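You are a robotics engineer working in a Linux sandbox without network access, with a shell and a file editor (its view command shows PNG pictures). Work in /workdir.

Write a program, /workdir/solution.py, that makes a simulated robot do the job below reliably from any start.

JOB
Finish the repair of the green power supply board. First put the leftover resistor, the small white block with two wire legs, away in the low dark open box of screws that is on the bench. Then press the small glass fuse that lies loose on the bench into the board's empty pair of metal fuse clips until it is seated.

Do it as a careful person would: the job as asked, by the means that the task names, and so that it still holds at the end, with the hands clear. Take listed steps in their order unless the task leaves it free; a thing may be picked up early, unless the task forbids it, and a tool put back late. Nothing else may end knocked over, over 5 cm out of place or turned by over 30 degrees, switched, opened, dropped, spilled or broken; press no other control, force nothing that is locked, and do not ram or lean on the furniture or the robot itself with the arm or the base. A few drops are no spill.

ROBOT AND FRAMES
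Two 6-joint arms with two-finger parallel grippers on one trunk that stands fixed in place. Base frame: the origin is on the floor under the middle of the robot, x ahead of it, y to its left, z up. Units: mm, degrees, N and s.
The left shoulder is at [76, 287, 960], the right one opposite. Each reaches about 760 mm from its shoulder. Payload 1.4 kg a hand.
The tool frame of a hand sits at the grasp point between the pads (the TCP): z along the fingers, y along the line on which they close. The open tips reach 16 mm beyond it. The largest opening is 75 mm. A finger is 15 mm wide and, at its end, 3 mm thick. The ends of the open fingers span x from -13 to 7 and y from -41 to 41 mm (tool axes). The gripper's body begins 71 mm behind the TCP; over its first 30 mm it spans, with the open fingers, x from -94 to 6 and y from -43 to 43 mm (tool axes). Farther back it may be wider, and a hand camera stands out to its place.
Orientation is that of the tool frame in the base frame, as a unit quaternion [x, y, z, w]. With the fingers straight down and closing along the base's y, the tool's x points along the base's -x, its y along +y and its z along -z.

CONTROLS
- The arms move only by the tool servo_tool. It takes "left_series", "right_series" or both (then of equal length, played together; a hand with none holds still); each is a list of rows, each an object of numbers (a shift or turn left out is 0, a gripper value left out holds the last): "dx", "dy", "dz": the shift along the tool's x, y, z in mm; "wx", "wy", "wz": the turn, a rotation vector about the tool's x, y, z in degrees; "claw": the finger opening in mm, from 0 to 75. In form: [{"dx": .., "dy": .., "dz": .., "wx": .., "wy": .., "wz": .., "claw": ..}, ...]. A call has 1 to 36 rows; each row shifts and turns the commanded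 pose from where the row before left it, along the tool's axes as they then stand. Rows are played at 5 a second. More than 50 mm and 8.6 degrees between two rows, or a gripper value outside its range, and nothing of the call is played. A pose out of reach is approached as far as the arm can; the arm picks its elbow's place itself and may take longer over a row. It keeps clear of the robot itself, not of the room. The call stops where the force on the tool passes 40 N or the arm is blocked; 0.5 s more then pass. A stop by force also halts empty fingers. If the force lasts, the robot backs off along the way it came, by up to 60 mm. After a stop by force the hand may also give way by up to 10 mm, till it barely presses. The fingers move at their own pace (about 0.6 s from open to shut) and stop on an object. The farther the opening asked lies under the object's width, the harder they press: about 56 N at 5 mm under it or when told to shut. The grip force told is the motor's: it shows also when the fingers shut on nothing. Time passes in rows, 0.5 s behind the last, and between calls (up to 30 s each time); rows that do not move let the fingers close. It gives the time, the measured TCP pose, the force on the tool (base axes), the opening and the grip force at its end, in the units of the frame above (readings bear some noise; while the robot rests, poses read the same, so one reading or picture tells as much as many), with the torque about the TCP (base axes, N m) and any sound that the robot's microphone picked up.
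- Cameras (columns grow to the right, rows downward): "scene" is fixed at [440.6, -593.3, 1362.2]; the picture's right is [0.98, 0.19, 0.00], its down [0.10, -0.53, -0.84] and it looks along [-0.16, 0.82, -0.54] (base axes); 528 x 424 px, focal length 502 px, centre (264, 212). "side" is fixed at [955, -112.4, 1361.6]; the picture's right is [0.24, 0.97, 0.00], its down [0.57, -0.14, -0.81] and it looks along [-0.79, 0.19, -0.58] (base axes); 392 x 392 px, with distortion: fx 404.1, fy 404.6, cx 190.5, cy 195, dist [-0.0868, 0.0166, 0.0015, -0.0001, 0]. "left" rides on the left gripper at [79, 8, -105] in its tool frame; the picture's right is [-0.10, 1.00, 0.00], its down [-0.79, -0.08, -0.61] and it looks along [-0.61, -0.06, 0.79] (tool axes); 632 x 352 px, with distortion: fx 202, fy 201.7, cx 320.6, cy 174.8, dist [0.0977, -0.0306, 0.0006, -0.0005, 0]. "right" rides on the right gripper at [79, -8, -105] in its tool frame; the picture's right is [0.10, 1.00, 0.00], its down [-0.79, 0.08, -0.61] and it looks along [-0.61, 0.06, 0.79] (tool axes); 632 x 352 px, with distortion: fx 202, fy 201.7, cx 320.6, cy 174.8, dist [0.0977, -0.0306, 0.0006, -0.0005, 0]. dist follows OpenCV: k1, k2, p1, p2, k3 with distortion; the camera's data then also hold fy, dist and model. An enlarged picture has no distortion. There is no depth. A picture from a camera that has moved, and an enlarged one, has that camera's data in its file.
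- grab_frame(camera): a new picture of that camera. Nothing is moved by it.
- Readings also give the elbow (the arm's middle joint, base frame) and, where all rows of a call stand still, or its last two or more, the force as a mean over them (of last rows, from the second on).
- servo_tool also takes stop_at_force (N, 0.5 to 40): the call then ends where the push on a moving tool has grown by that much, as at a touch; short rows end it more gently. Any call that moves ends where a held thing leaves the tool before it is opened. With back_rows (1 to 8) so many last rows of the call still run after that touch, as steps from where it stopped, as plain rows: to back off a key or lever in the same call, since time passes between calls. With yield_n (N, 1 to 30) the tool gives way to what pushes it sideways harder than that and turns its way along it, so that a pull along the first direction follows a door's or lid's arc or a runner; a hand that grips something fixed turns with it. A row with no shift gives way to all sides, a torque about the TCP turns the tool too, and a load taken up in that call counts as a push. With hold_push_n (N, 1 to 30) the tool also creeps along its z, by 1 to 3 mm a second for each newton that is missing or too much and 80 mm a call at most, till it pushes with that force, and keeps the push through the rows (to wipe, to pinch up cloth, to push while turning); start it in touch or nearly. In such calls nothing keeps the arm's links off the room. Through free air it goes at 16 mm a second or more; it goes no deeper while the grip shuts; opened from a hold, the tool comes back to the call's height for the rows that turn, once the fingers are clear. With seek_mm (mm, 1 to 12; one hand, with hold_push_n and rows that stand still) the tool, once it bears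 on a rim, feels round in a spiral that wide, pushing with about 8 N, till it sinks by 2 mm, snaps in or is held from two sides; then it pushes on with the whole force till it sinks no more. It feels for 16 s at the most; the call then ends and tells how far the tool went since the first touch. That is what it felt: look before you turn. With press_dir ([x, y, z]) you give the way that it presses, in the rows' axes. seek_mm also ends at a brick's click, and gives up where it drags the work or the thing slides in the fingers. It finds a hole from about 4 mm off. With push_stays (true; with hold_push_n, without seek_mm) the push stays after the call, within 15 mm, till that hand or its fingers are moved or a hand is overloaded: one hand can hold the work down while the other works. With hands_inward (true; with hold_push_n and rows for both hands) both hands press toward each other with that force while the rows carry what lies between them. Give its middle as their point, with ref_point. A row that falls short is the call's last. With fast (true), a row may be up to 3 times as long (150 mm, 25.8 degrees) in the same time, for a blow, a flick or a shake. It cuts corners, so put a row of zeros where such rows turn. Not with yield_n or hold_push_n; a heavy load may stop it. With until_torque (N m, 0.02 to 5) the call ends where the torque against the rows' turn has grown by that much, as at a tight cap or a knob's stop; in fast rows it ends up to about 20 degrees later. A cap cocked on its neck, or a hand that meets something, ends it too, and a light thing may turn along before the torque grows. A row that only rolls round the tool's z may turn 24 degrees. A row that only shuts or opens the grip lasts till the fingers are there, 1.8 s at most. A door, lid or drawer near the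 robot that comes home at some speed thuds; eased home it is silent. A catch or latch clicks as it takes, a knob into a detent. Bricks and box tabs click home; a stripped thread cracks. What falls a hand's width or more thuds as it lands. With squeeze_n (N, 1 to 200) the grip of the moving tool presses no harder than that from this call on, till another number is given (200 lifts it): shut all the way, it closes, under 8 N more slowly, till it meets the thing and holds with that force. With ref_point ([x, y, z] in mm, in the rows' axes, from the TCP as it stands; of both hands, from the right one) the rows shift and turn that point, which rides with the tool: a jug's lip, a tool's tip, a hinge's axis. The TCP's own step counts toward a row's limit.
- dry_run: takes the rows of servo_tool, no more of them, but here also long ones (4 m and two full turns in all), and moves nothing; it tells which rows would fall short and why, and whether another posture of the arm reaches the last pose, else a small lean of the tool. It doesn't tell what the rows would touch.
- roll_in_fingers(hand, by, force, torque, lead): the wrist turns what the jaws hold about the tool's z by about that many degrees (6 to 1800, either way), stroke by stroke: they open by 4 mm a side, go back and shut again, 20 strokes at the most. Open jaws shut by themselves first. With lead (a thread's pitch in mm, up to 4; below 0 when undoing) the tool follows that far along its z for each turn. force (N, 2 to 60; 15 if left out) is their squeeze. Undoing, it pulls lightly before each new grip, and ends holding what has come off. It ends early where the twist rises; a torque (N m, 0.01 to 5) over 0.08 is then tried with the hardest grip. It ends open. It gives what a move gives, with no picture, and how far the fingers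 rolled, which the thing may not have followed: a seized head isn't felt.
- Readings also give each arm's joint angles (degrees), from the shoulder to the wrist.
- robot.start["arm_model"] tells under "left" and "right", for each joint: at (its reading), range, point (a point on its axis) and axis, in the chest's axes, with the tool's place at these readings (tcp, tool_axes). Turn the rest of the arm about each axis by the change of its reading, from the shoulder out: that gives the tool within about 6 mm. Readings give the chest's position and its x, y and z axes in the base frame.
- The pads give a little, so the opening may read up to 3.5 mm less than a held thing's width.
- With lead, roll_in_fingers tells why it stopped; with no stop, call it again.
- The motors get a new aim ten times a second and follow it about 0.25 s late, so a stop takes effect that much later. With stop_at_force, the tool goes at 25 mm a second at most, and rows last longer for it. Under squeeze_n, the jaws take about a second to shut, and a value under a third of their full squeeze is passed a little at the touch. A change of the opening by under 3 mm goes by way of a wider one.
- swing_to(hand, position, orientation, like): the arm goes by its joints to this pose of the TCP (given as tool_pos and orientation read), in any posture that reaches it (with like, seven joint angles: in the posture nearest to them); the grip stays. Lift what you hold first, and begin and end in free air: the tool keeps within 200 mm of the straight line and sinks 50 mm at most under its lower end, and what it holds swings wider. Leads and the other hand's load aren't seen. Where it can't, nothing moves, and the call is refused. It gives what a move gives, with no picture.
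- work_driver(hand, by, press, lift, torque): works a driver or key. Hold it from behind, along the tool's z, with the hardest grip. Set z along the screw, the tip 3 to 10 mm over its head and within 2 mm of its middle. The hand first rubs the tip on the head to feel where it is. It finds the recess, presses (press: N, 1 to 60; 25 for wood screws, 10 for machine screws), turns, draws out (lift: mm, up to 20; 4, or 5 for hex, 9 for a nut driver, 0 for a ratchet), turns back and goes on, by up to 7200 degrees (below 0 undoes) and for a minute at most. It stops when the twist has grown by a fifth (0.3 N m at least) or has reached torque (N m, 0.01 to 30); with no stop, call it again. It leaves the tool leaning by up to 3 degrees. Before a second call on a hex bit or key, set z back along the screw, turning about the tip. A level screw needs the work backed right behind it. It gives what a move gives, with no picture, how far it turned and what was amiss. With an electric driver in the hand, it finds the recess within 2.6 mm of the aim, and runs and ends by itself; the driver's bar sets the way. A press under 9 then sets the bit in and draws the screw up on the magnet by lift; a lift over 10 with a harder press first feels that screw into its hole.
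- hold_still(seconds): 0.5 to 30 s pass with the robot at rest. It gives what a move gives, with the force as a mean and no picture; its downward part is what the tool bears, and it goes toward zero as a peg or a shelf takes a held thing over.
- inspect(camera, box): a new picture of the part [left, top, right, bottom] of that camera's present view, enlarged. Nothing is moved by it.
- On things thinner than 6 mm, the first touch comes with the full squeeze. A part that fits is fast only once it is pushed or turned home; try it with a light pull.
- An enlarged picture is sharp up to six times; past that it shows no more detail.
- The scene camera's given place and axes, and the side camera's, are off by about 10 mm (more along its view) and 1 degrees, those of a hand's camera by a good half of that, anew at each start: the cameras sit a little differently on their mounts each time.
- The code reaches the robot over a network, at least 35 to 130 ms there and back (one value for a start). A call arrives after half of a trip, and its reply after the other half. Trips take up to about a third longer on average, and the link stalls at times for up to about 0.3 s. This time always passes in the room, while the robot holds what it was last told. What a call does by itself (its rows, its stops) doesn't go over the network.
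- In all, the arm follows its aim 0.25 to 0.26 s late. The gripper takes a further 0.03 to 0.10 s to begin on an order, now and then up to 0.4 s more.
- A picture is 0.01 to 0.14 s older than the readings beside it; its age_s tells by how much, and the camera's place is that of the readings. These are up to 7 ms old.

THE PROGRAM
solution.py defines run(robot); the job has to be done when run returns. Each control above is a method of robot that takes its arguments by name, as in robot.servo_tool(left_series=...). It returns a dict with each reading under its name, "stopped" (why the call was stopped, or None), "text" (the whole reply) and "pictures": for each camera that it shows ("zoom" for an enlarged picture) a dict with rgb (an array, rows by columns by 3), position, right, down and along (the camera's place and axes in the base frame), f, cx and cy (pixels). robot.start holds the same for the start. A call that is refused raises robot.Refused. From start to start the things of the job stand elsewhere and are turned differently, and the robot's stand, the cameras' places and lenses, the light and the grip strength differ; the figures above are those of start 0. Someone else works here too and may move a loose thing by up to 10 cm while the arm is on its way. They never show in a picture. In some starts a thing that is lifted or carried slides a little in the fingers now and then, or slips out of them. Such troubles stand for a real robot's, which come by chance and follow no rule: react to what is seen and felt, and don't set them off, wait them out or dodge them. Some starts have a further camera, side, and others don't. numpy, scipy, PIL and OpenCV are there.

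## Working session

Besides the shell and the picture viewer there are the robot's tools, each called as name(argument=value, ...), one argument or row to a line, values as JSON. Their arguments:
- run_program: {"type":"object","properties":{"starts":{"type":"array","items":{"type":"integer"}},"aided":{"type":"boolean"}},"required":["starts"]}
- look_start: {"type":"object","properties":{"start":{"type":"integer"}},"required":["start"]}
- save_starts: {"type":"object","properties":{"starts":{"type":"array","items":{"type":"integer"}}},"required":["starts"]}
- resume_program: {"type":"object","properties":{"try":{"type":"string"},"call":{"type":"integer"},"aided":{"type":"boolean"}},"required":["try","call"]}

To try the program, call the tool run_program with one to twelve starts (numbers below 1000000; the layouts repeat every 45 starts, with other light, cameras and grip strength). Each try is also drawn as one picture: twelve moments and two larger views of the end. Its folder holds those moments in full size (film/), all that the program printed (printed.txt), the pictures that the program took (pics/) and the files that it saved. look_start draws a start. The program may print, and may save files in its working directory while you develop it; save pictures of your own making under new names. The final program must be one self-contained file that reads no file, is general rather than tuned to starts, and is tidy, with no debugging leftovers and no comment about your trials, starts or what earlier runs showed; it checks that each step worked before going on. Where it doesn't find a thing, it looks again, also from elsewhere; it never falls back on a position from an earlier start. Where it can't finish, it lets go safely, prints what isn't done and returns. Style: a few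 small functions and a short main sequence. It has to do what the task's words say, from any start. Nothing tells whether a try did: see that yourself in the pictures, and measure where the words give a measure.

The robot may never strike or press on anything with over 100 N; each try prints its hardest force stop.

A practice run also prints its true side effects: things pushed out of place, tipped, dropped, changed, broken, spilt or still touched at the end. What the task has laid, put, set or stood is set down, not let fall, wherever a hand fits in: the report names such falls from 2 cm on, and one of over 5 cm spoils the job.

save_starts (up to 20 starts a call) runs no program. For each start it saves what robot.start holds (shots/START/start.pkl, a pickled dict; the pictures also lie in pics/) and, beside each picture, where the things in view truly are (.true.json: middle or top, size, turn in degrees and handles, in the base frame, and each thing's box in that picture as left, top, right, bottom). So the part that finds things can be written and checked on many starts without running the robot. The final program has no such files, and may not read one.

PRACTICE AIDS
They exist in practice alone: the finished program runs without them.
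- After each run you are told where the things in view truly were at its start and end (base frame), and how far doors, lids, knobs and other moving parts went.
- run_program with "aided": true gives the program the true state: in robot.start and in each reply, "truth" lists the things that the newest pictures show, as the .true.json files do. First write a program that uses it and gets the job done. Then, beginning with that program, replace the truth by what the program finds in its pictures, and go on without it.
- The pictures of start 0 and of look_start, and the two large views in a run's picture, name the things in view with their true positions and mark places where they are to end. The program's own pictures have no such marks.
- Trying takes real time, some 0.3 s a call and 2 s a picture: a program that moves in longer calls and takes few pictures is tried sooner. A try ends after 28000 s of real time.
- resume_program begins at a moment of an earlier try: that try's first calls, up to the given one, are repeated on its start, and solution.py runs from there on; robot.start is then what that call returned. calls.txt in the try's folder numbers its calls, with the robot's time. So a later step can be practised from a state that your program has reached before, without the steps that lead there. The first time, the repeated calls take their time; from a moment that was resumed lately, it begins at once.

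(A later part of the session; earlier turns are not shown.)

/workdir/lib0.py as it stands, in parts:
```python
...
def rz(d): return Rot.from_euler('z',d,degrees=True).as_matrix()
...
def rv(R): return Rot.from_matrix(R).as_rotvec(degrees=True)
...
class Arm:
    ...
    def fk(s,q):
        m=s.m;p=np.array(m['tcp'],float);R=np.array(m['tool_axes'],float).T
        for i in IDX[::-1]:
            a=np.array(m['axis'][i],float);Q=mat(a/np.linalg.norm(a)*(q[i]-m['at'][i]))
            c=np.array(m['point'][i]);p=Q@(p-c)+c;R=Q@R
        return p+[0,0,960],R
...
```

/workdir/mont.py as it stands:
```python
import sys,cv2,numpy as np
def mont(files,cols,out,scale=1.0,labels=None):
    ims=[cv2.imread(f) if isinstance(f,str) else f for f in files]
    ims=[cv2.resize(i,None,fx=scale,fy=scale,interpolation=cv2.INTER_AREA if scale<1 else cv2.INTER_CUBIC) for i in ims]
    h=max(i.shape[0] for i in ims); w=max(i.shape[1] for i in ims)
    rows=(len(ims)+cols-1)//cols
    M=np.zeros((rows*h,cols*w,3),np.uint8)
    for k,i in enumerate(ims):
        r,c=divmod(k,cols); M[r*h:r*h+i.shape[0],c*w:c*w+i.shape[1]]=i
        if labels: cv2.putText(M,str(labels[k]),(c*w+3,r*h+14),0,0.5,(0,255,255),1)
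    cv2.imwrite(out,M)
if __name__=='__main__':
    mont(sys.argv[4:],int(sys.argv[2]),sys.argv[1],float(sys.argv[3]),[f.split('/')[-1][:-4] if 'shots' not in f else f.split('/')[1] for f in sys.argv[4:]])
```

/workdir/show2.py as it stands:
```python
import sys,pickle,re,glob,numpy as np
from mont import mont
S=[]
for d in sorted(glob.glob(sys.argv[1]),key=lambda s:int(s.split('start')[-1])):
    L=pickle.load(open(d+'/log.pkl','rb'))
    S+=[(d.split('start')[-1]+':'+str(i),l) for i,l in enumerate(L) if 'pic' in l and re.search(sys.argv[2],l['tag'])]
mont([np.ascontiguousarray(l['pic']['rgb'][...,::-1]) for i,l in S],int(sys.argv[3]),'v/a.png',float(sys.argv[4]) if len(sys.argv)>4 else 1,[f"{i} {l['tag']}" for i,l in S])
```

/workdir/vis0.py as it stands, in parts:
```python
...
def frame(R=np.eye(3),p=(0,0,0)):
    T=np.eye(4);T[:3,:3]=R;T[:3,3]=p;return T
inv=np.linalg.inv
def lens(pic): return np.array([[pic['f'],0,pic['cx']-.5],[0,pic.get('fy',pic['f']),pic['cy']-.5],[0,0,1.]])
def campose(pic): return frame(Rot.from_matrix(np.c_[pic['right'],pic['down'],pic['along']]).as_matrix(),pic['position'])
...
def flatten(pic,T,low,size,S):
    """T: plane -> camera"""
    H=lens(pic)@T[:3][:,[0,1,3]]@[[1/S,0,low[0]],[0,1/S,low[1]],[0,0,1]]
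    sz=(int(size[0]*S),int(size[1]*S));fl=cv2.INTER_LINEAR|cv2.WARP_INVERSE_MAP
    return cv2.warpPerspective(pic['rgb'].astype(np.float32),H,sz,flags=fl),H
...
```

```bash
cd /workdir; cat > t7.py <<'E'
exec(open('lib0.py').read());exec(open('vis0.py').read())
class R_: start=pickle.load(open('shots/0/start.pkl','rb'))
A=Arm(R_,'right')
L=pickle.load(open('runs/009_start0/log.pkl','rb'))
L=[l for l in L if 'cmd' in l]
q0=L[0]['q']
p0,R0=A.fk(q0)
J=[]
for i in IDX:
    q=q0.copy();q[i]+=.1;p,R=A.fk(q);J.append(np.r_[p-p0,rv(R@R0.T)]/.1)
J=np.array(J).T;print(J)
C0=campose(L[0]['pic'])
for l in L:
    C=campose(l['pic'])
    dq=np.linalg.solve(J,np.r_[l['p']-L[0]['p'],rv(C[:3,:3]@C0[:3,:3].T)])
    dc=np.linalg.solve(J,np.r_[l['cmd']-L[0]['cmd'],0,0,0])
    print(l['tag'],'cmd',dc,'q',dq,'lag',dc-dq)
E
python t7.py
```

```text
[[-4.31 -1.3  -3.7  -3.7   1.42 -0.49]
 [ 7.69 -0.73 -2.08 -2.08 -2.54  0.59]
 [ 0.   -8.47 -4.77 -0.37  0.01 -0.  ]
 [-0.   -0.49 -0.49 -0.49 -0.84  0.21]
 [-0.    0.87  0.87  0.87 -0.47  0.17]
 [ 1.   -0.    0.    0.   -0.26 -0.96]]
s cmd [ 0. -0. -0.  0. -0. -0.] q [ 0. -0. -0.  0. -0. -0.] lag [0. 0. 0. 0. 0. 0.]
h cmd [ 0. -0. -0.  0. -0. -0.] q [-0.03 -0.03  0.05 -0.06  0.02  0.01] lag [ 0.03  0.03 -0.05  0.06 -0.02 -0.01]
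z cmd [-0.   -0.    0.46 -0.46 -0.    0.  ] q [-0.07  0.07  0.23 -0.54  0.   -0.03] lag [ 0.07 -0.07  0.23  0.08 -0.    0.03]
z cmd [-0.   -0.    0.91 -0.91 -0.    0.  ] q [-0.07  0.12  0.54 -0.82  0.   -0.03] lag [ 0.07 -0.12  0.37 -0.09 -0.    0.03]
z cmd [-0.   -0.    1.37 -1.37 -0.    0.  ] q [-0.06  0.07  1.41 -1.47  0.   -0.02] lag [ 0.06 -0.07 -0.04  0.11 -0.    0.02]
z cmd [-0.   -0.    1.83 -1.82 -0.    0.  ] q [-0.06  0.23  1.39 -1.64  0.01 -0.02] lag [ 0.06 -0.24  0.44 -0.18 -0.01  0.02]
z cmd [-0.   -0.    1.37 -1.37 -0.    0.  ] q [-0.09  0.12  1.97 -1.94  0.01 -0.03] lag [ 0.09 -0.13 -0.6   0.58 -0.01  0.03]
z cmd [-0.   -0.    0.91 -0.91 -0.    0.  ] q [-0.09  0.01  2.2  -1.93  0.01 -0.03] lag [ 0.09 -0.01 -1.29  1.02 -0.01  0.03]
z cmd [-0.   -0.    0.46 -0.46 -0.    0.  ] q [-0.1   0.02  2.14 -1.75  0.01 -0.03] lag [ 0.1  -0.02 -1.68  1.3  -0.01  0.03]
z cmd [ 0. -0. -0.  0. -0. -0.] q [-0.13  0.01  1.82 -1.31 -0.01 -0.1 ] lag [ 0.13 -0.01 -1.82  1.31  0.01  0.1 ]
z cmd [ 0.    0.   -0.46  0.46  0.   -0.  ] q [-0.11 -0.05  1.48 -0.86  0.02 -0.07] lag [ 0.11  0.06 -1.94  1.31 -0.02  0.07]
z cmd [ 0.    0.   -0.91  0.91  0.   -0.  ] q [-0.14 -0.02  1.15 -0.43 -0.01 -0.11] lag [ 0.14  0.02 -2.06  1.34  0.01  0.11]
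z cmd [ 0.    0.   -1.37  1.37  0.   -0.  ] q [-0.12 -0.01 -0.01  0.38 -0.01 -0.1 ] lag [ 0.12  0.02 -1.36  0.99  0.01  0.1 ]
z cmd [ 0.    0.   -1.83  1.82  0.   -0.  ] q [-0.1   0.06 -0.25  0.84 -0.01 -0.1 ] lag [ 0.1  -0.05 -1.58  0.98  0.01  0.1 ]
z cmd [ 0.    0.   -1.37  1.37  0.   -0.  ] q [-0.13  0.03 -0.24  0.66  0.   -0.11] lag [ 0.13 -0.03 -1.13  0.7  -0.    0.11]
z cmd [ 0.    0.   -0.91  0.91  0.   -0.  ] q [-0.1   0.11 -0.25  0.51  0.01 -0.1 ] lag [ 0.1  -0.1  -0.67  0.4  -0.01  0.1 ]
z cmd [ 0.    0.   -0.46  0.46  0.   -0.  ] q [-0.13  0.01  0.82 -0.29 -0.02 -0.1 ] lag [ 0.13 -0.01 -1.27  0.74  0.02  0.1 ]
z cmd [ 0. -0. -0.  0. -0. -0.] q [-0.12  0.05  1.54 -0.79 -0.01 -0.09] lag [ 0.12 -0.05 -1.54  0.79  0.01  0.09]
x cmd [ 0.11 -0.64  1.17 -0.54  0.03  0.11] q [-0.05  0.06  2.1  -1.02  0.01 -0.06] lag [ 0.16 -0.69 -0.92  0.48  0.02  0.17]
x cmd [ 0.22 -1.27  2.35 -1.08  0.06  0.22] q [ 0.   -0.68  3.89 -1.91 -0.01 -0.05] lag [ 0.22 -0.6  -1.54  0.83  0.06  0.26]
x cmd [ 0.33 -1.91  3.52 -1.62  0.09  0.32] q [ 0.03 -1.17  4.8  -2.34 -0.01 -0.05] lag [ 0.3  -0.74 -1.28  0.72  0.1   0.37]
x cmd [ 0.45 -2.55  4.69 -2.16  0.12  0.43] q [ 0.11 -1.51  5.28 -2.54  0.02 -0.03] lag [ 0.33 -1.04 -0.59  0.38  0.09  0.46]
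x cmd [ 0.33 -1.91  3.52 -1.62  0.09  0.32] q [ 0.   -1.46  5.2  -2.48  0.   -0.08] lag [ 0.33 -0.45 -1.68  0.86  0.08  0.4 ]
x cmd [ 0.22 -1.27  2.35 -1.08  0.06  0.22] q [-0.02 -1.47  4.51 -2.36 -0.   -0.07] lag [ 0.25  0.2  -2.17  1.28  0.06  0.29]
x cmd [ 0.11 -0.64  1.17 -0.54  0.03  0.11] q [-0.11 -1.39  3.42 -2.03 -0.02 -0.08] lag [ 0.22  0.75 -2.24  1.49  0.05  0.19]
x cmd [ 0. -0. -0.  0. -0. -0.] q [-0.17 -1.22  2.41 -1.57 -0.04 -0.11] lag [ 0.17  1.22 -2.41  1.57  0.04  0.11]
x cmd [-0.11  0.64 -1.17  0.54 -0.03 -0.11] q [-0.25 -0.32  1.05 -0.97 -0.04 -0.23] lag [ 0.14  0.96 -2.22  1.51  0.01  0.12]
x cmd [-0.22  1.27 -2.35  1.08 -0.06 -0.22] q [-0.37  0.41 -0.55 -0.21 -0.03 -0.32] lag [ 0.15  0.86 -1.8   1.29 -0.03  0.1 ]
x cmd [-0.33  1.91 -3.52  1.62 -0.09 -0.32] q [-0.48  1.12 -1.83  0.44 -0.04 -0.44] lag [ 0.15  0.8  -1.69  1.18 -0.05  0.12]
x cmd [-0.45  2.55 -4.69  2.16 -0.12 -0.43] q [-0.58  1.89 -3.36  1.12 -0.05 -0.52] lag [ 0.14  0.66 -1.33  1.04 -0.07  0.09]
x cmd [-0.33  1.91 -3.52  1.62 -0.09 -0.32] q [-0.44  1.96 -3.26  1.21 -0.01 -0.45] lag [ 0.11 -0.05 -0.26  0.41 -0.07  0.13]
x cmd [-0.22  1.27 -2.35  1.08 -0.06 -0.22] q [-0.5   1.98 -2.    0.88 -0.04 -0.46] lag [ 0.27 -0.7  -0.34  0.2  -0.02  0.25]
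x cmd [-0.11  0.64 -1.17  0.54 -0.03 -0.11] q [-0.45  1.77 -0.54  0.21 -0.04 -0.45] lag [ 0.33 -1.13 -0.63  0.33  0.01  0.34]
x cmd [ 0. -0. -0.  0. -0. -0.] q [-0.37  1.01  0.45 -0.24 -0.05 -0.48] lag [ 0.37 -1.01 -0.45  0.24  0.05  0.48]
y cmd [-0.2  -0.35  0.65 -0.29 -0.05 -0.19] q [-0.42  0.49  1.55 -0.68 -0.04 -0.43] lag [ 0.22 -0.85 -0.9   0.39 -0.01  0.24]
y cmd [-0.4  -0.71  1.3  -0.58 -0.1  -0.38] q [-0.53  0.24  2.16 -1.04 -0.05 -0.47] lag [ 0.13 -0.94 -0.86  0.46 -0.05  0.09]
y cmd [-0.6  -1.06  1.95 -0.86 -0.16 -0.58] q [-0.67  0.12  2.52 -1.28 -0.11 -0.62] lag [ 0.07 -1.18 -0.58  0.42 -0.05  0.05]
y cmd [-0.79 -1.41  2.6  -1.15 -0.21 -0.77] q [-0.88 -0.5   3.33 -1.6  -0.16 -0.77] lag [ 0.08 -0.92 -0.73  0.45 -0.05  0.  ]
y cmd [-0.6  -1.06  1.95 -0.86 -0.16 -0.58] q [-0.85 -0.48  3.33 -1.61 -0.15 -0.75] lag [ 0.25 -0.58 -1.38  0.75 -0.    0.18]
y cmd [-0.4  -0.71  1.3  -0.58 -0.1  -0.38] q [-0.71 -0.6   3.27 -1.64 -0.14 -0.72] lag [ 0.32 -0.11 -1.97  1.06  0.04  0.34]
y cmd [-0.2  -0.35  0.65 -0.29 -0.05 -0.19] q [-0.68 -0.52  2.79 -1.55 -0.15 -0.77] lag [ 0.48  0.17 -2.14  1.26  0.09  0.58]
y cmd [ 0. -0. -0.  0. -0. -0.] q [-0.57 -0.58  1.78 -1.29 -0.11 -0.68] lag [ 0.57  0.58 -1.78  1.29  0.11  0.68]
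y cmd [ 0.2   0.35 -0.65  0.29  0.05  0.19] q [-0.42 -0.2   0.72 -0.78 -0.1  -0.51] lag [ 0.62  0.55 -1.37  1.07  0.15  0.71]
y cmd [ 0.4   0.71 -1.3   0.58  0.1   0.38] q [-0.16  0.08 -0.04 -0.3  -0.09 -0.33] lag [ 0.56  0.62 -1.25  0.87  0.19  0.72]
y cmd [ 0.6   1.06 -1.95  0.86  0.16  0.58] q [-0.06  0.25 -0.3  -0.25 -0.11 -0.21] lag [ 0.65  0.81 -1.65  1.11  0.27  0.79]
y cmd [ 0.79  1.41 -2.6   1.15  0.21  0.77] q [ 0.16  0.55 -0.89 -0.06 -0.07 -0.03] lag [ 0.63  0.86 -1.7   1.21  0.28  0.8 ]
y cmd [ 0.6   1.06 -1.95  0.86  0.16  0.58] q [ 0.14  0.6  -0.92 -0.05 -0.08 -0.04] lag [ 0.46  0.46 -1.03  0.91  0.24  0.62]
y cmd [ 0.4   0.71 -1.3   0.58  0.1   0.38] q [-0.01  0.64 -0.29 -0.18 -0.13 -0.08] lag [ 0.41  0.06 -1.01  0.75  0.23  0.47]
y cmd [ 0.2   0.35 -0.65  0.29  0.05  0.19] q [-0.06  0.53  0.21 -0.33 -0.11 -0.12] lag [ 0.26 -0.18 -0.86  0.61  0.16  0.31]
y cmd [ 0. -0. -0.  0. -0. -0.] q [-0.14  0.63  0.82 -0.47 -0.11 -0.13] lag [ 0.14 -0.63 -0.82  0.47  0.11  0.13]
```

```bash
cd /workdir; cat > t8.py <<'E'
exec(open('lib0.py').read());exec(open('vis0.py').read())
from mont import mont
ims=[]
for s,(x,y) in zip((1,3,4,5,7,8,9,11,25,31),((325,103),(345,140),(335,158),(317,173),(312,152),(335,85),(333,145),(295,172),(383,133),(335,170))):
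    L=pickle.load(open(f'runs/010_start{s}/log.pkl','rb'))
    im=L[8]['pic']['rgb'][max(y-62,0):y+62,x-36:x+36,::-1].astype(float)
    lo,hi=np.percentile(im,[.2,99.8]);ims.append(np.clip((im-lo)/(hi-lo)*255,0,255).astype(np.uint8))
mont(ims,5,'v/a.png',4)
E
python t8.py
```

```text
(no output)
```

View /workdir/v/a.png

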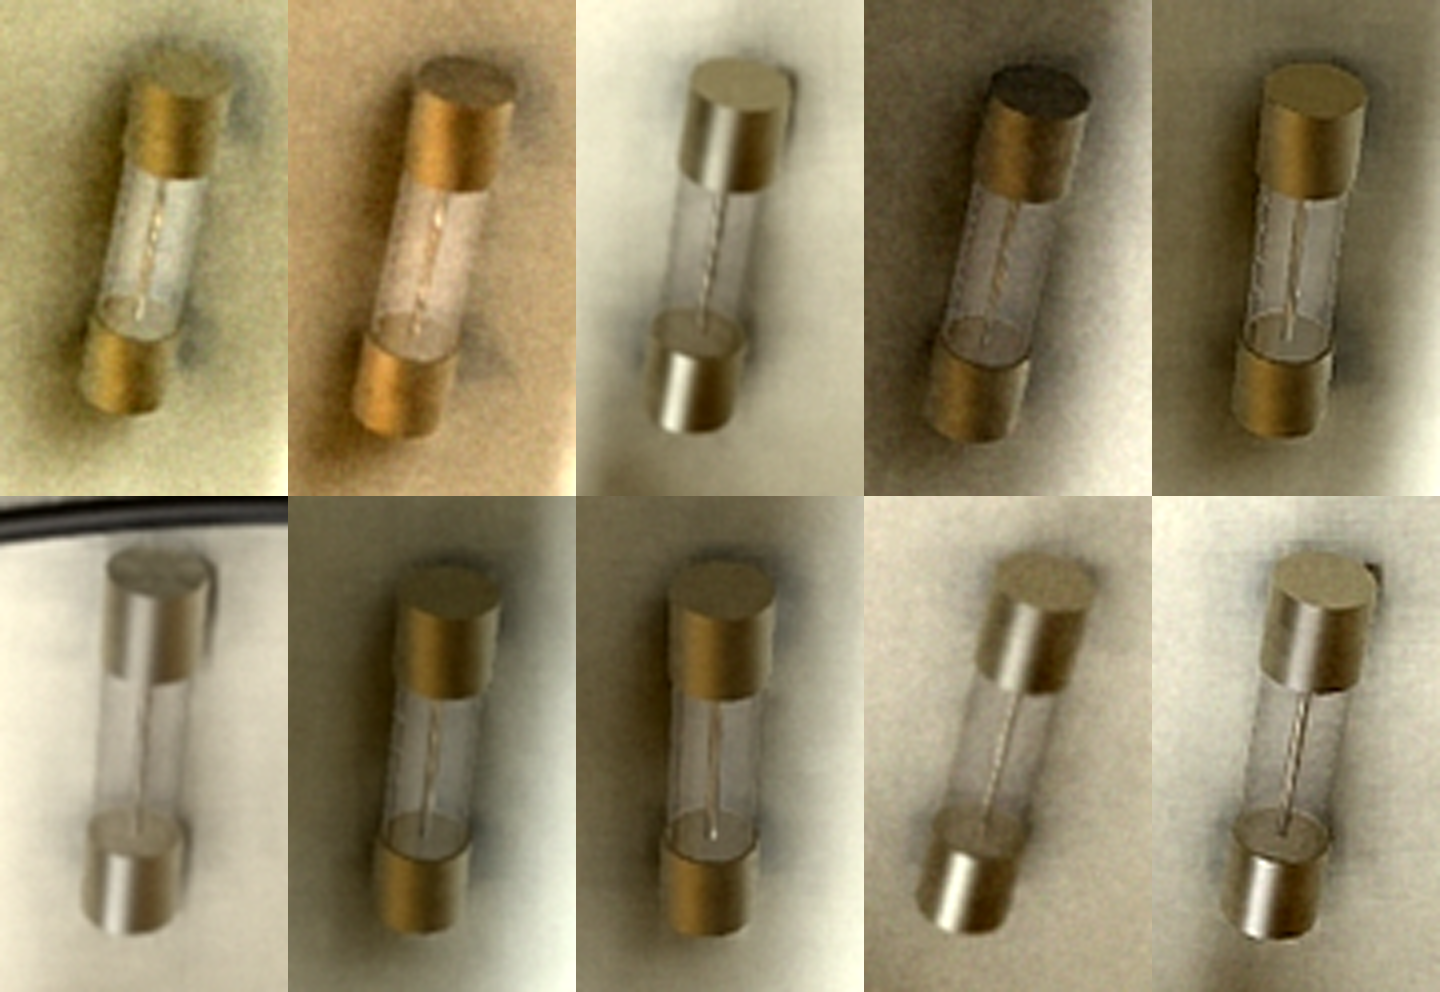

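```bash
cd /workdir; python show2.py 'runs/010_start[1345]' 'tips75' 3 .8; cp v/a.png v/b.png; cat > t8.py <<'E'
exec(open('lib0.py').read());exec(open('vis0.py').read())
from mont import mont
ims=[]
for s,pts in ((31,((268,285),(452,300))),(25,((290,258),(465,272))),(7,((217,280),(383,295)))):
    L=pickle.load(open(f'runs/010_start{s}/log.pkl','rb'))
    for x,y in pts:
        im=L[8]['pic']['rgb'][y-20:y+50,x-35:x+35,::-1].astype(float)
        ims.append(np.clip((im/255)**.6*300,0,255).astype(np.uint8))
mont(ims,2,'v/a.png',5)
E
python t8.py
```

```text
(no output)
```

View /workdir/v/b.png

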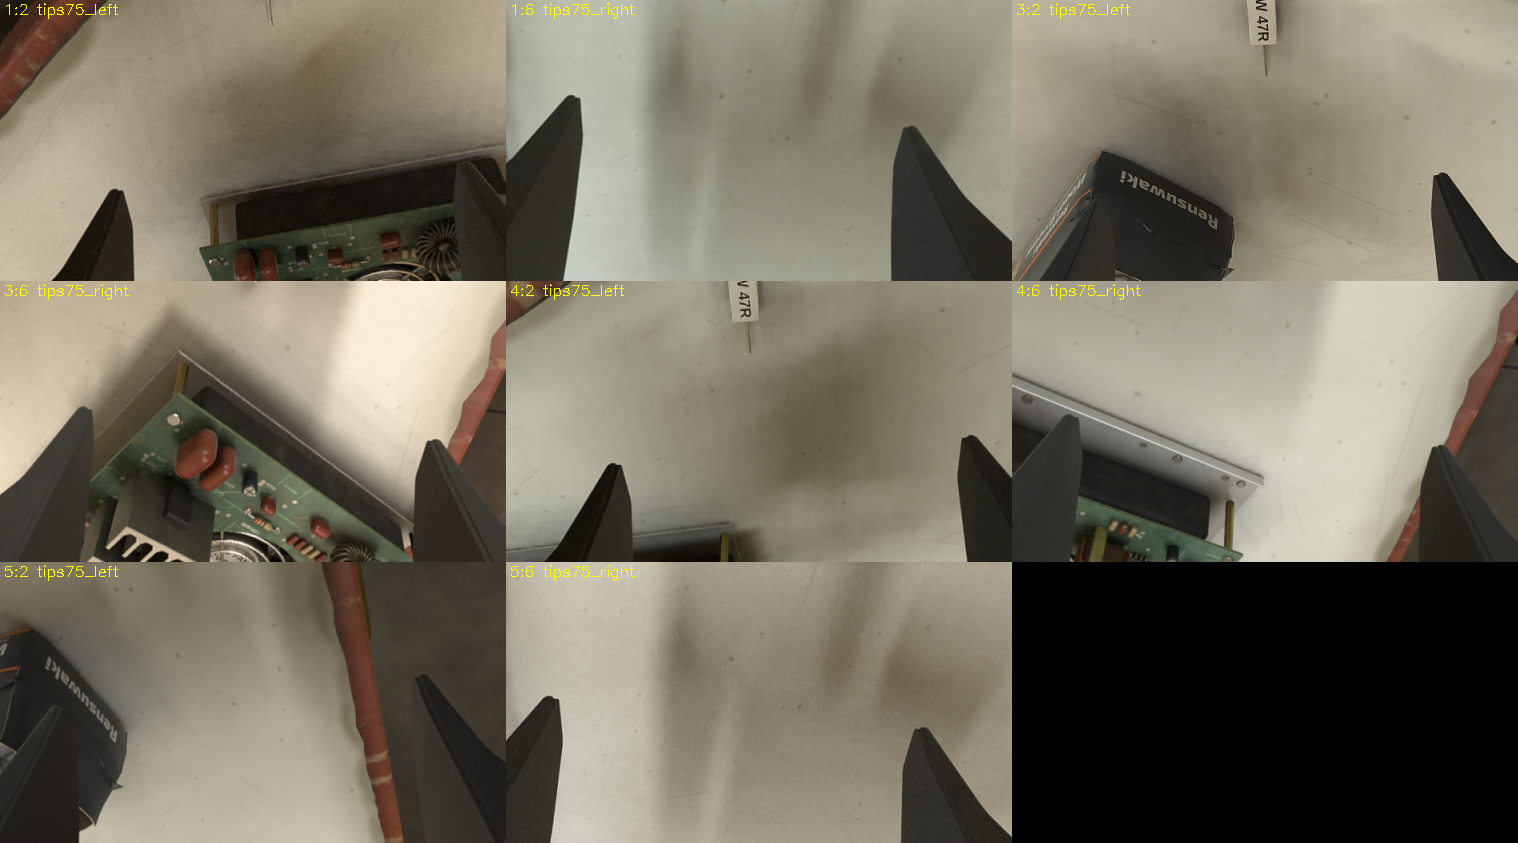

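View /workdir/v/a.png

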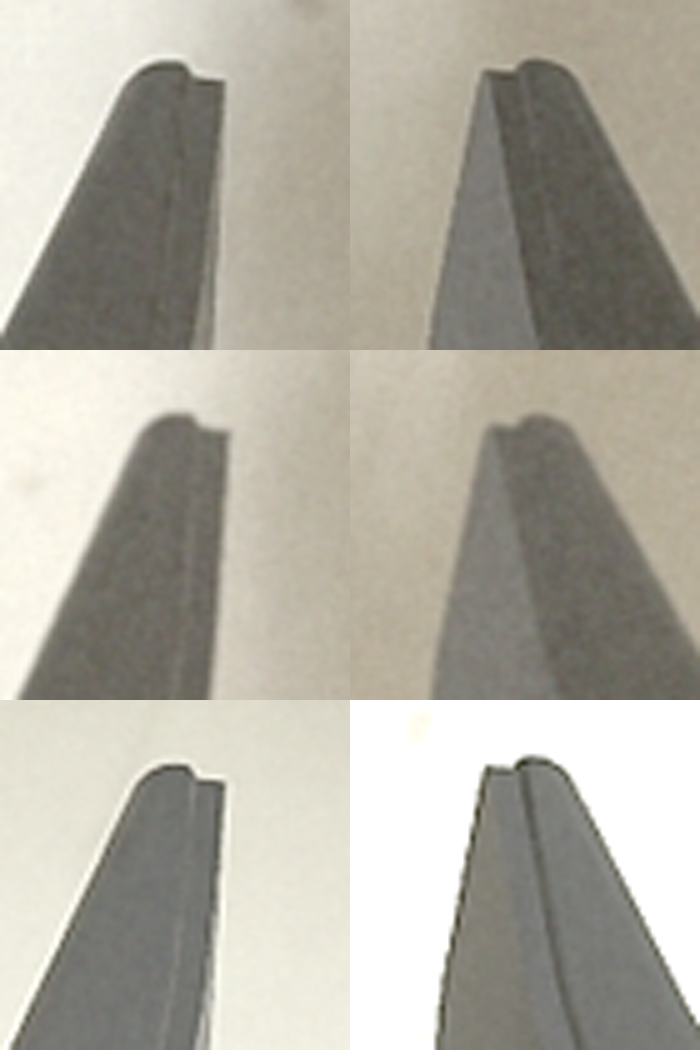

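```bash
cd /workdir; cat > t9.py <<'E'
exec(open('lib0.py').read());exec(open('vis0.py').read())
def proj(pic,T,P):
    v=(np.asarray(P,float)@T[:3,:3].T+T[:3,3])@lens(pic).T
    return v[...,:2]/v[...,2:]
def corners(pic):
    g=cv2.GaussianBlur(cv2.resize(pic['rgb'].mean(2).astype(np.float32),None,fx=4,fy=4,interpolation=cv2.INTER_CUBIC),(0,0),2)
    lo=np.percentile(g[-40:],10);hi=np.median(g)
    n,lab,st,_=cv2.connectedComponentsWithStats((g<(lo+hi)/2).astype(np.uint8))
    return g,lab,st
def tipfind(pic,u,side):
    g=cv2.GaussianBlur(cv2.resize(pic['rgb'].mean(2).astype(np.float32),None,fx=4,fy=4,interpolation=cv2.INTER_CUBIC),(0,0),2)
    x,y=((np.array(u)+.5)*4-.5).astype(int)
    w=g[y-40:y+40,x-40:x+40]
    lo,hi=np.percentile(w,[5,70])
    yy,xx=np.nonzero(w<(lo+hi)/2);k=np.argmax(-side*xx-yy)
    return (np.array([x-40+xx[k],y-40+yy[k]])+.5)/4-.5
for s in (1,3,4,5,7,8,9,11,25,31):
    L=pickle.load(open(f'runs/010_start{s}/log.pkl','rb'))
    obs=[]
    for i in (6,8):
        l=L[i];pic=l['pic'];T=inv(campose(pic))@frame(l['R'],l['p'])
        g=cv2.GaussianBlur(np.log(pic['rgb'].mean(2).astype(np.float32)+5),(0,0),1)
        for side in (-1,1):
            P=np.array([7,side*(l['w']/2-.7),16]);u=proj(pic,T,P)
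            # template search: wedge
            inn=np.array([(7,side*(l['w']/2+y),z) for y,z in ((.5,15),(1,12),(1,8),(2,4),(3,0))])
            out=np.array([(7,side*(l['w']/2+y),z) for y,z in ((.5,18),(-3,14),(-5,8),(8,12),(10,6))])
            a,b=proj(pic,T,inn)-u,proj(pic,T,out)-u
            yy,xx=np.mgrid[20:335,20:612]
            S=lambda o:cv2.remap(g,(xx+o[0]).astype(np.float32),(yy+o[1]).astype(np.float32),1,borderMode=cv2.BORDER_REPLICATE)
            sc=np.min([S(o) for o in b],0)-np.max([S(o) for o in a],0)
            sc[np.hypot(xx-u[0],yy-u[1])>90]=-9
            k=np.unravel_index(sc.argmax(),sc.shape)
            if sc[k]>.35: obs.append((pic,T,side,l['w'],tipfind(pic,(xx[k],yy[k]),side)))
    if len(obs)<4: print(s,'few',len(obs));continue
    def f(x): return np.concatenate([proj(pic,T@frame(rz(x[4])),np.array([7,side*(w/2+x[3]),16])+x[:3])-u for pic,T,side,w,u in obs])
    r=least_squares(f,np.zeros(5));print(s,r.x,r.fun,[o[3] for o in obs[::2]])
E
python t9.py
```

```text
1 [-0.66 -3.28 11.19  0.1   0.39] [ 2.09 -0.14  2.08  0.51 -2.08 -0.16 -2.04 -0.19] [75.0, 26.0]
3 few 3
4 few 2
5 [-1.48 -3.67 -3.79  0.33  0.12] [-2.63 -1.7  -3.1  -2.86  2.63  2.24  3.06  2.32] [75.0, 26.5]
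7 few 2
8 few 2
9 [-2.23  2.74 -1.07  0.03  0.37] [ 0.6  -0.89  0.59 -0.71 -0.6   0.83 -0.58  0.76] [75.0, 26.0]
11 few 3
25 [ 1.96  7.07 -1.52  0.33 -0.3 ] [-0.24 -1.22 -0.3  -1.34  0.24  1.32  0.3   1.21] [75.1, 26.4]
31 few 3
```

```bash
cd /workdir; sed -i 's/l=L\[i\];pic=l\[.pic.\];T=inv(campose(pic))@frame(l\[.R.\],l\[.p.\])/l=L[i];pic=l["pic"];T=inv(campose(L[6]["pic"]))@frame(L[6]["R"],L[6]["p"])/; s/if len(obs)<4/if len(obs)<3/; s/\[o\[3\] for o in obs\[::2\]\]/[o[3] for o in obs]/' t9.py; python t9.py; python - <<'E'
import pickle,numpy as np
exec(open('lib0.py').read());exec(open('vis0.py').read())
for s in (1,3,4,5,7,8,9,11,25,31):
    L=pickle.load(open(f'runs/010_start{s}/log.pkl','rb'))
    for i in (4,8):
        l=L[i];M=inv(frame(l['R'],l['p']))@campose(l['pic']);print(s,l['cam'],M[:3,3],M[:3,2],round(l['pic']['f']),end=' | ')
    print([l['w'] for l in L])
E
```

```text
1 [-0.78 -3.66 11.46  0.16  0.3 ] [ 0.03 -0.18  0.03 -0.08 -0.04  0.27 -0.02 -0.01] [75.0, 75.0, 26.0, 26.0]
3 [ 16.73   1.2  -35.62  -7.38   4.59] [ -2.24  14.88   7.02 -46.71  -4.81  31.96] [75.0, 26.4, 26.4]
4 few 2
5 [-1.15 -3.16 -4.99  0.08  0.31] [ 0.17 -0.03  0.18  0.05 -0.17  0.02 -0.17 -0.04] [75.0, 75.0, 26.5, 26.5]
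7 few 2
8 few 2
9 [-2.39  2.67 -1.05  0.05  0.36] [ 0.1  -0.13  0.1  -0.08 -0.1   0.14 -0.1   0.07] [75.0, 75.0, 26.0, 26.0]
11 [-1.73  1.35 -5.56  0.12  0.12] [ 0.01 -0.15 -0.02  0.28  0.01 -0.14] [75.0, 26.0, 26.0]
25 [ 2.02  7.11 -1.96  0.24 -0.27] [ 0.09 -0.25  0.09 -0.18 -0.1   0.28 -0.09  0.14] [75.1, 75.1, 26.4, 26.4]
31 [  0.2    1.7  -12.18   0.29   0.76] [ 0.1  -1.09  0.09 -0.96 -0.19  2.04] [75.0, 26.2, 26.2]
1 left [  78.93    8.38 -105.59] [-0.61 -0.06  0.79] 819 | 1 right [  79.61   -7.61 -104.9 ] [-0.61  0.06  0.79] 817 | [75.0, 75.0, 75.0, 75.0, 26.0, 8.0, 75.0, 75.0, 26.0, 5.8]
3 left [  79.4     8.48 -105.34] [-0.61 -0.06  0.79] 819 | 3 right [  79.4    -8.07 -105.48] [-0.61  0.06  0.79] 818 | [75.0, 75.0, 75.0, 75.0, 25.6, 9.2, 75.0, 75.0, 26.4, 4.7]
4 left [  78.96    7.54 -105.41] [-0.61 -0.06  0.79] 819 | 4 right [  79.07   -7.47 -105.51] [-0.61  0.06  0.79] 817 | [75.0, 75.0, 75.0, 75.0, 26.0, 8.0, 75.0, 75.0, 25.9, 5.6]
5 left [  79.45    7.98 -105.33] [-0.61 -0.06  0.79] 818 | 5 right [  79.35   -8.26 -105.34] [-0.61  0.06  0.79] 818 | [75.0, 75.0, 75.0, 75.0, 26.2, 8.6, 75.0, 75.0, 26.5, 4.8]
7 left [  78.72    7.68 -105.12] [-0.61 -0.06  0.79] 817 | 7 right [  78.7    -7.87 -105.07] [-0.61  0.06  0.79] 819 | [75.0, 75.0, 75.0, 75.0, 26.4, 8.8, 75.0, 75.0, 26.0, 6.0]
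8 left [  79.2     7.62 -104.84] [-0.61 -0.06  0.79] 816 | 8 right [  79.59   -7.99 -104.9 ] [-0.61  0.06  0.79] 817 | [75.0, 75.0, 75.0, 75.0, 25.6, 9.2, 75.0, 75.0, 25.8, 5.6]
9 left [  78.98    8.37 -105.56] [-0.61 -0.06  0.79] 817 | 9 right [  79.33   -7.34 -105.36] [-0.61  0.06  0.79] 818 | [75.0, 75.0, 75.0, 75.0, 25.5, 9.2, 75.0, 75.0, 26.0, 5.8]
11 left [  79.8     7.65 -105.16] [-0.61 -0.06  0.79] 818 | 11 right [  79.46   -8.17 -105.14] [-0.61  0.06  0.79] 819 | [75.0, 75.0, 75.0, 75.0, 26.4, 8.6, 75.0, 75.0, 26.0, 5.9]
25 left [  78.37    8.08 -105.38] [-0.61 -0.06  0.79] 819 | 25 right [  79.75   -7.86 -105.46] [-0.61  0.06  0.79] 818 | [75.1, 75.1, 75.1, 75.1, 26.1, 9.9, 75.1, 75.1, 26.4, 4.9]
31 left [  79.45    7.53 -104.97] [-0.61 -0.06  0.79] 820 | 31 right [  78.86   -8.22 -105.33] [-0.61  0.06  0.79] 817 | [75.0, 75.0, 75.0, 75.0, 26.3, 8.6, 75.0, 75.0, 26.2, 4.3]
```

```bash
cd /workdir
cat > t8.py <<'E'
exec(open('lib0.py').read());exec(open('vis0.py').read())
from mont import mont
ims=[]
def tr(l,n): return [t for t in l['truth'] if t['name']==n][0]
for s in (3,7,25,31):
    L=pickle.load(open(f'runs/010_start{s}/log.pkl','rb'))
    l=L[4];t=tr(l,'power resistor')
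    T=inv(campose(l['pic']))@frame(rz(t['yaw']),[*t['centre'][:2],789])
    im=flatten(l['pic'],T,(-45,-25),(90,50),8)[0];ims.append(im[...,::-1].astype(np.uint8))
for s in (3,7,25,8):
    L=pickle.load(open(f'runs/010_start{s}/log.pkl','rb'))
    l=L[5];t=tr(l,'box of wood screws')
    T=inv(campose(l['pic']))@frame(rz(t['yaw']),[*t['centre'][:2],832])
    im=flatten(l['pic'],T,(-90,-50),(180,100),4)[0];ims.append(im[...,::-1].astype(np.uint8))
mont(ims,2,'v/a.png',1)
E
python t8.py
```

```text
(no output)
```

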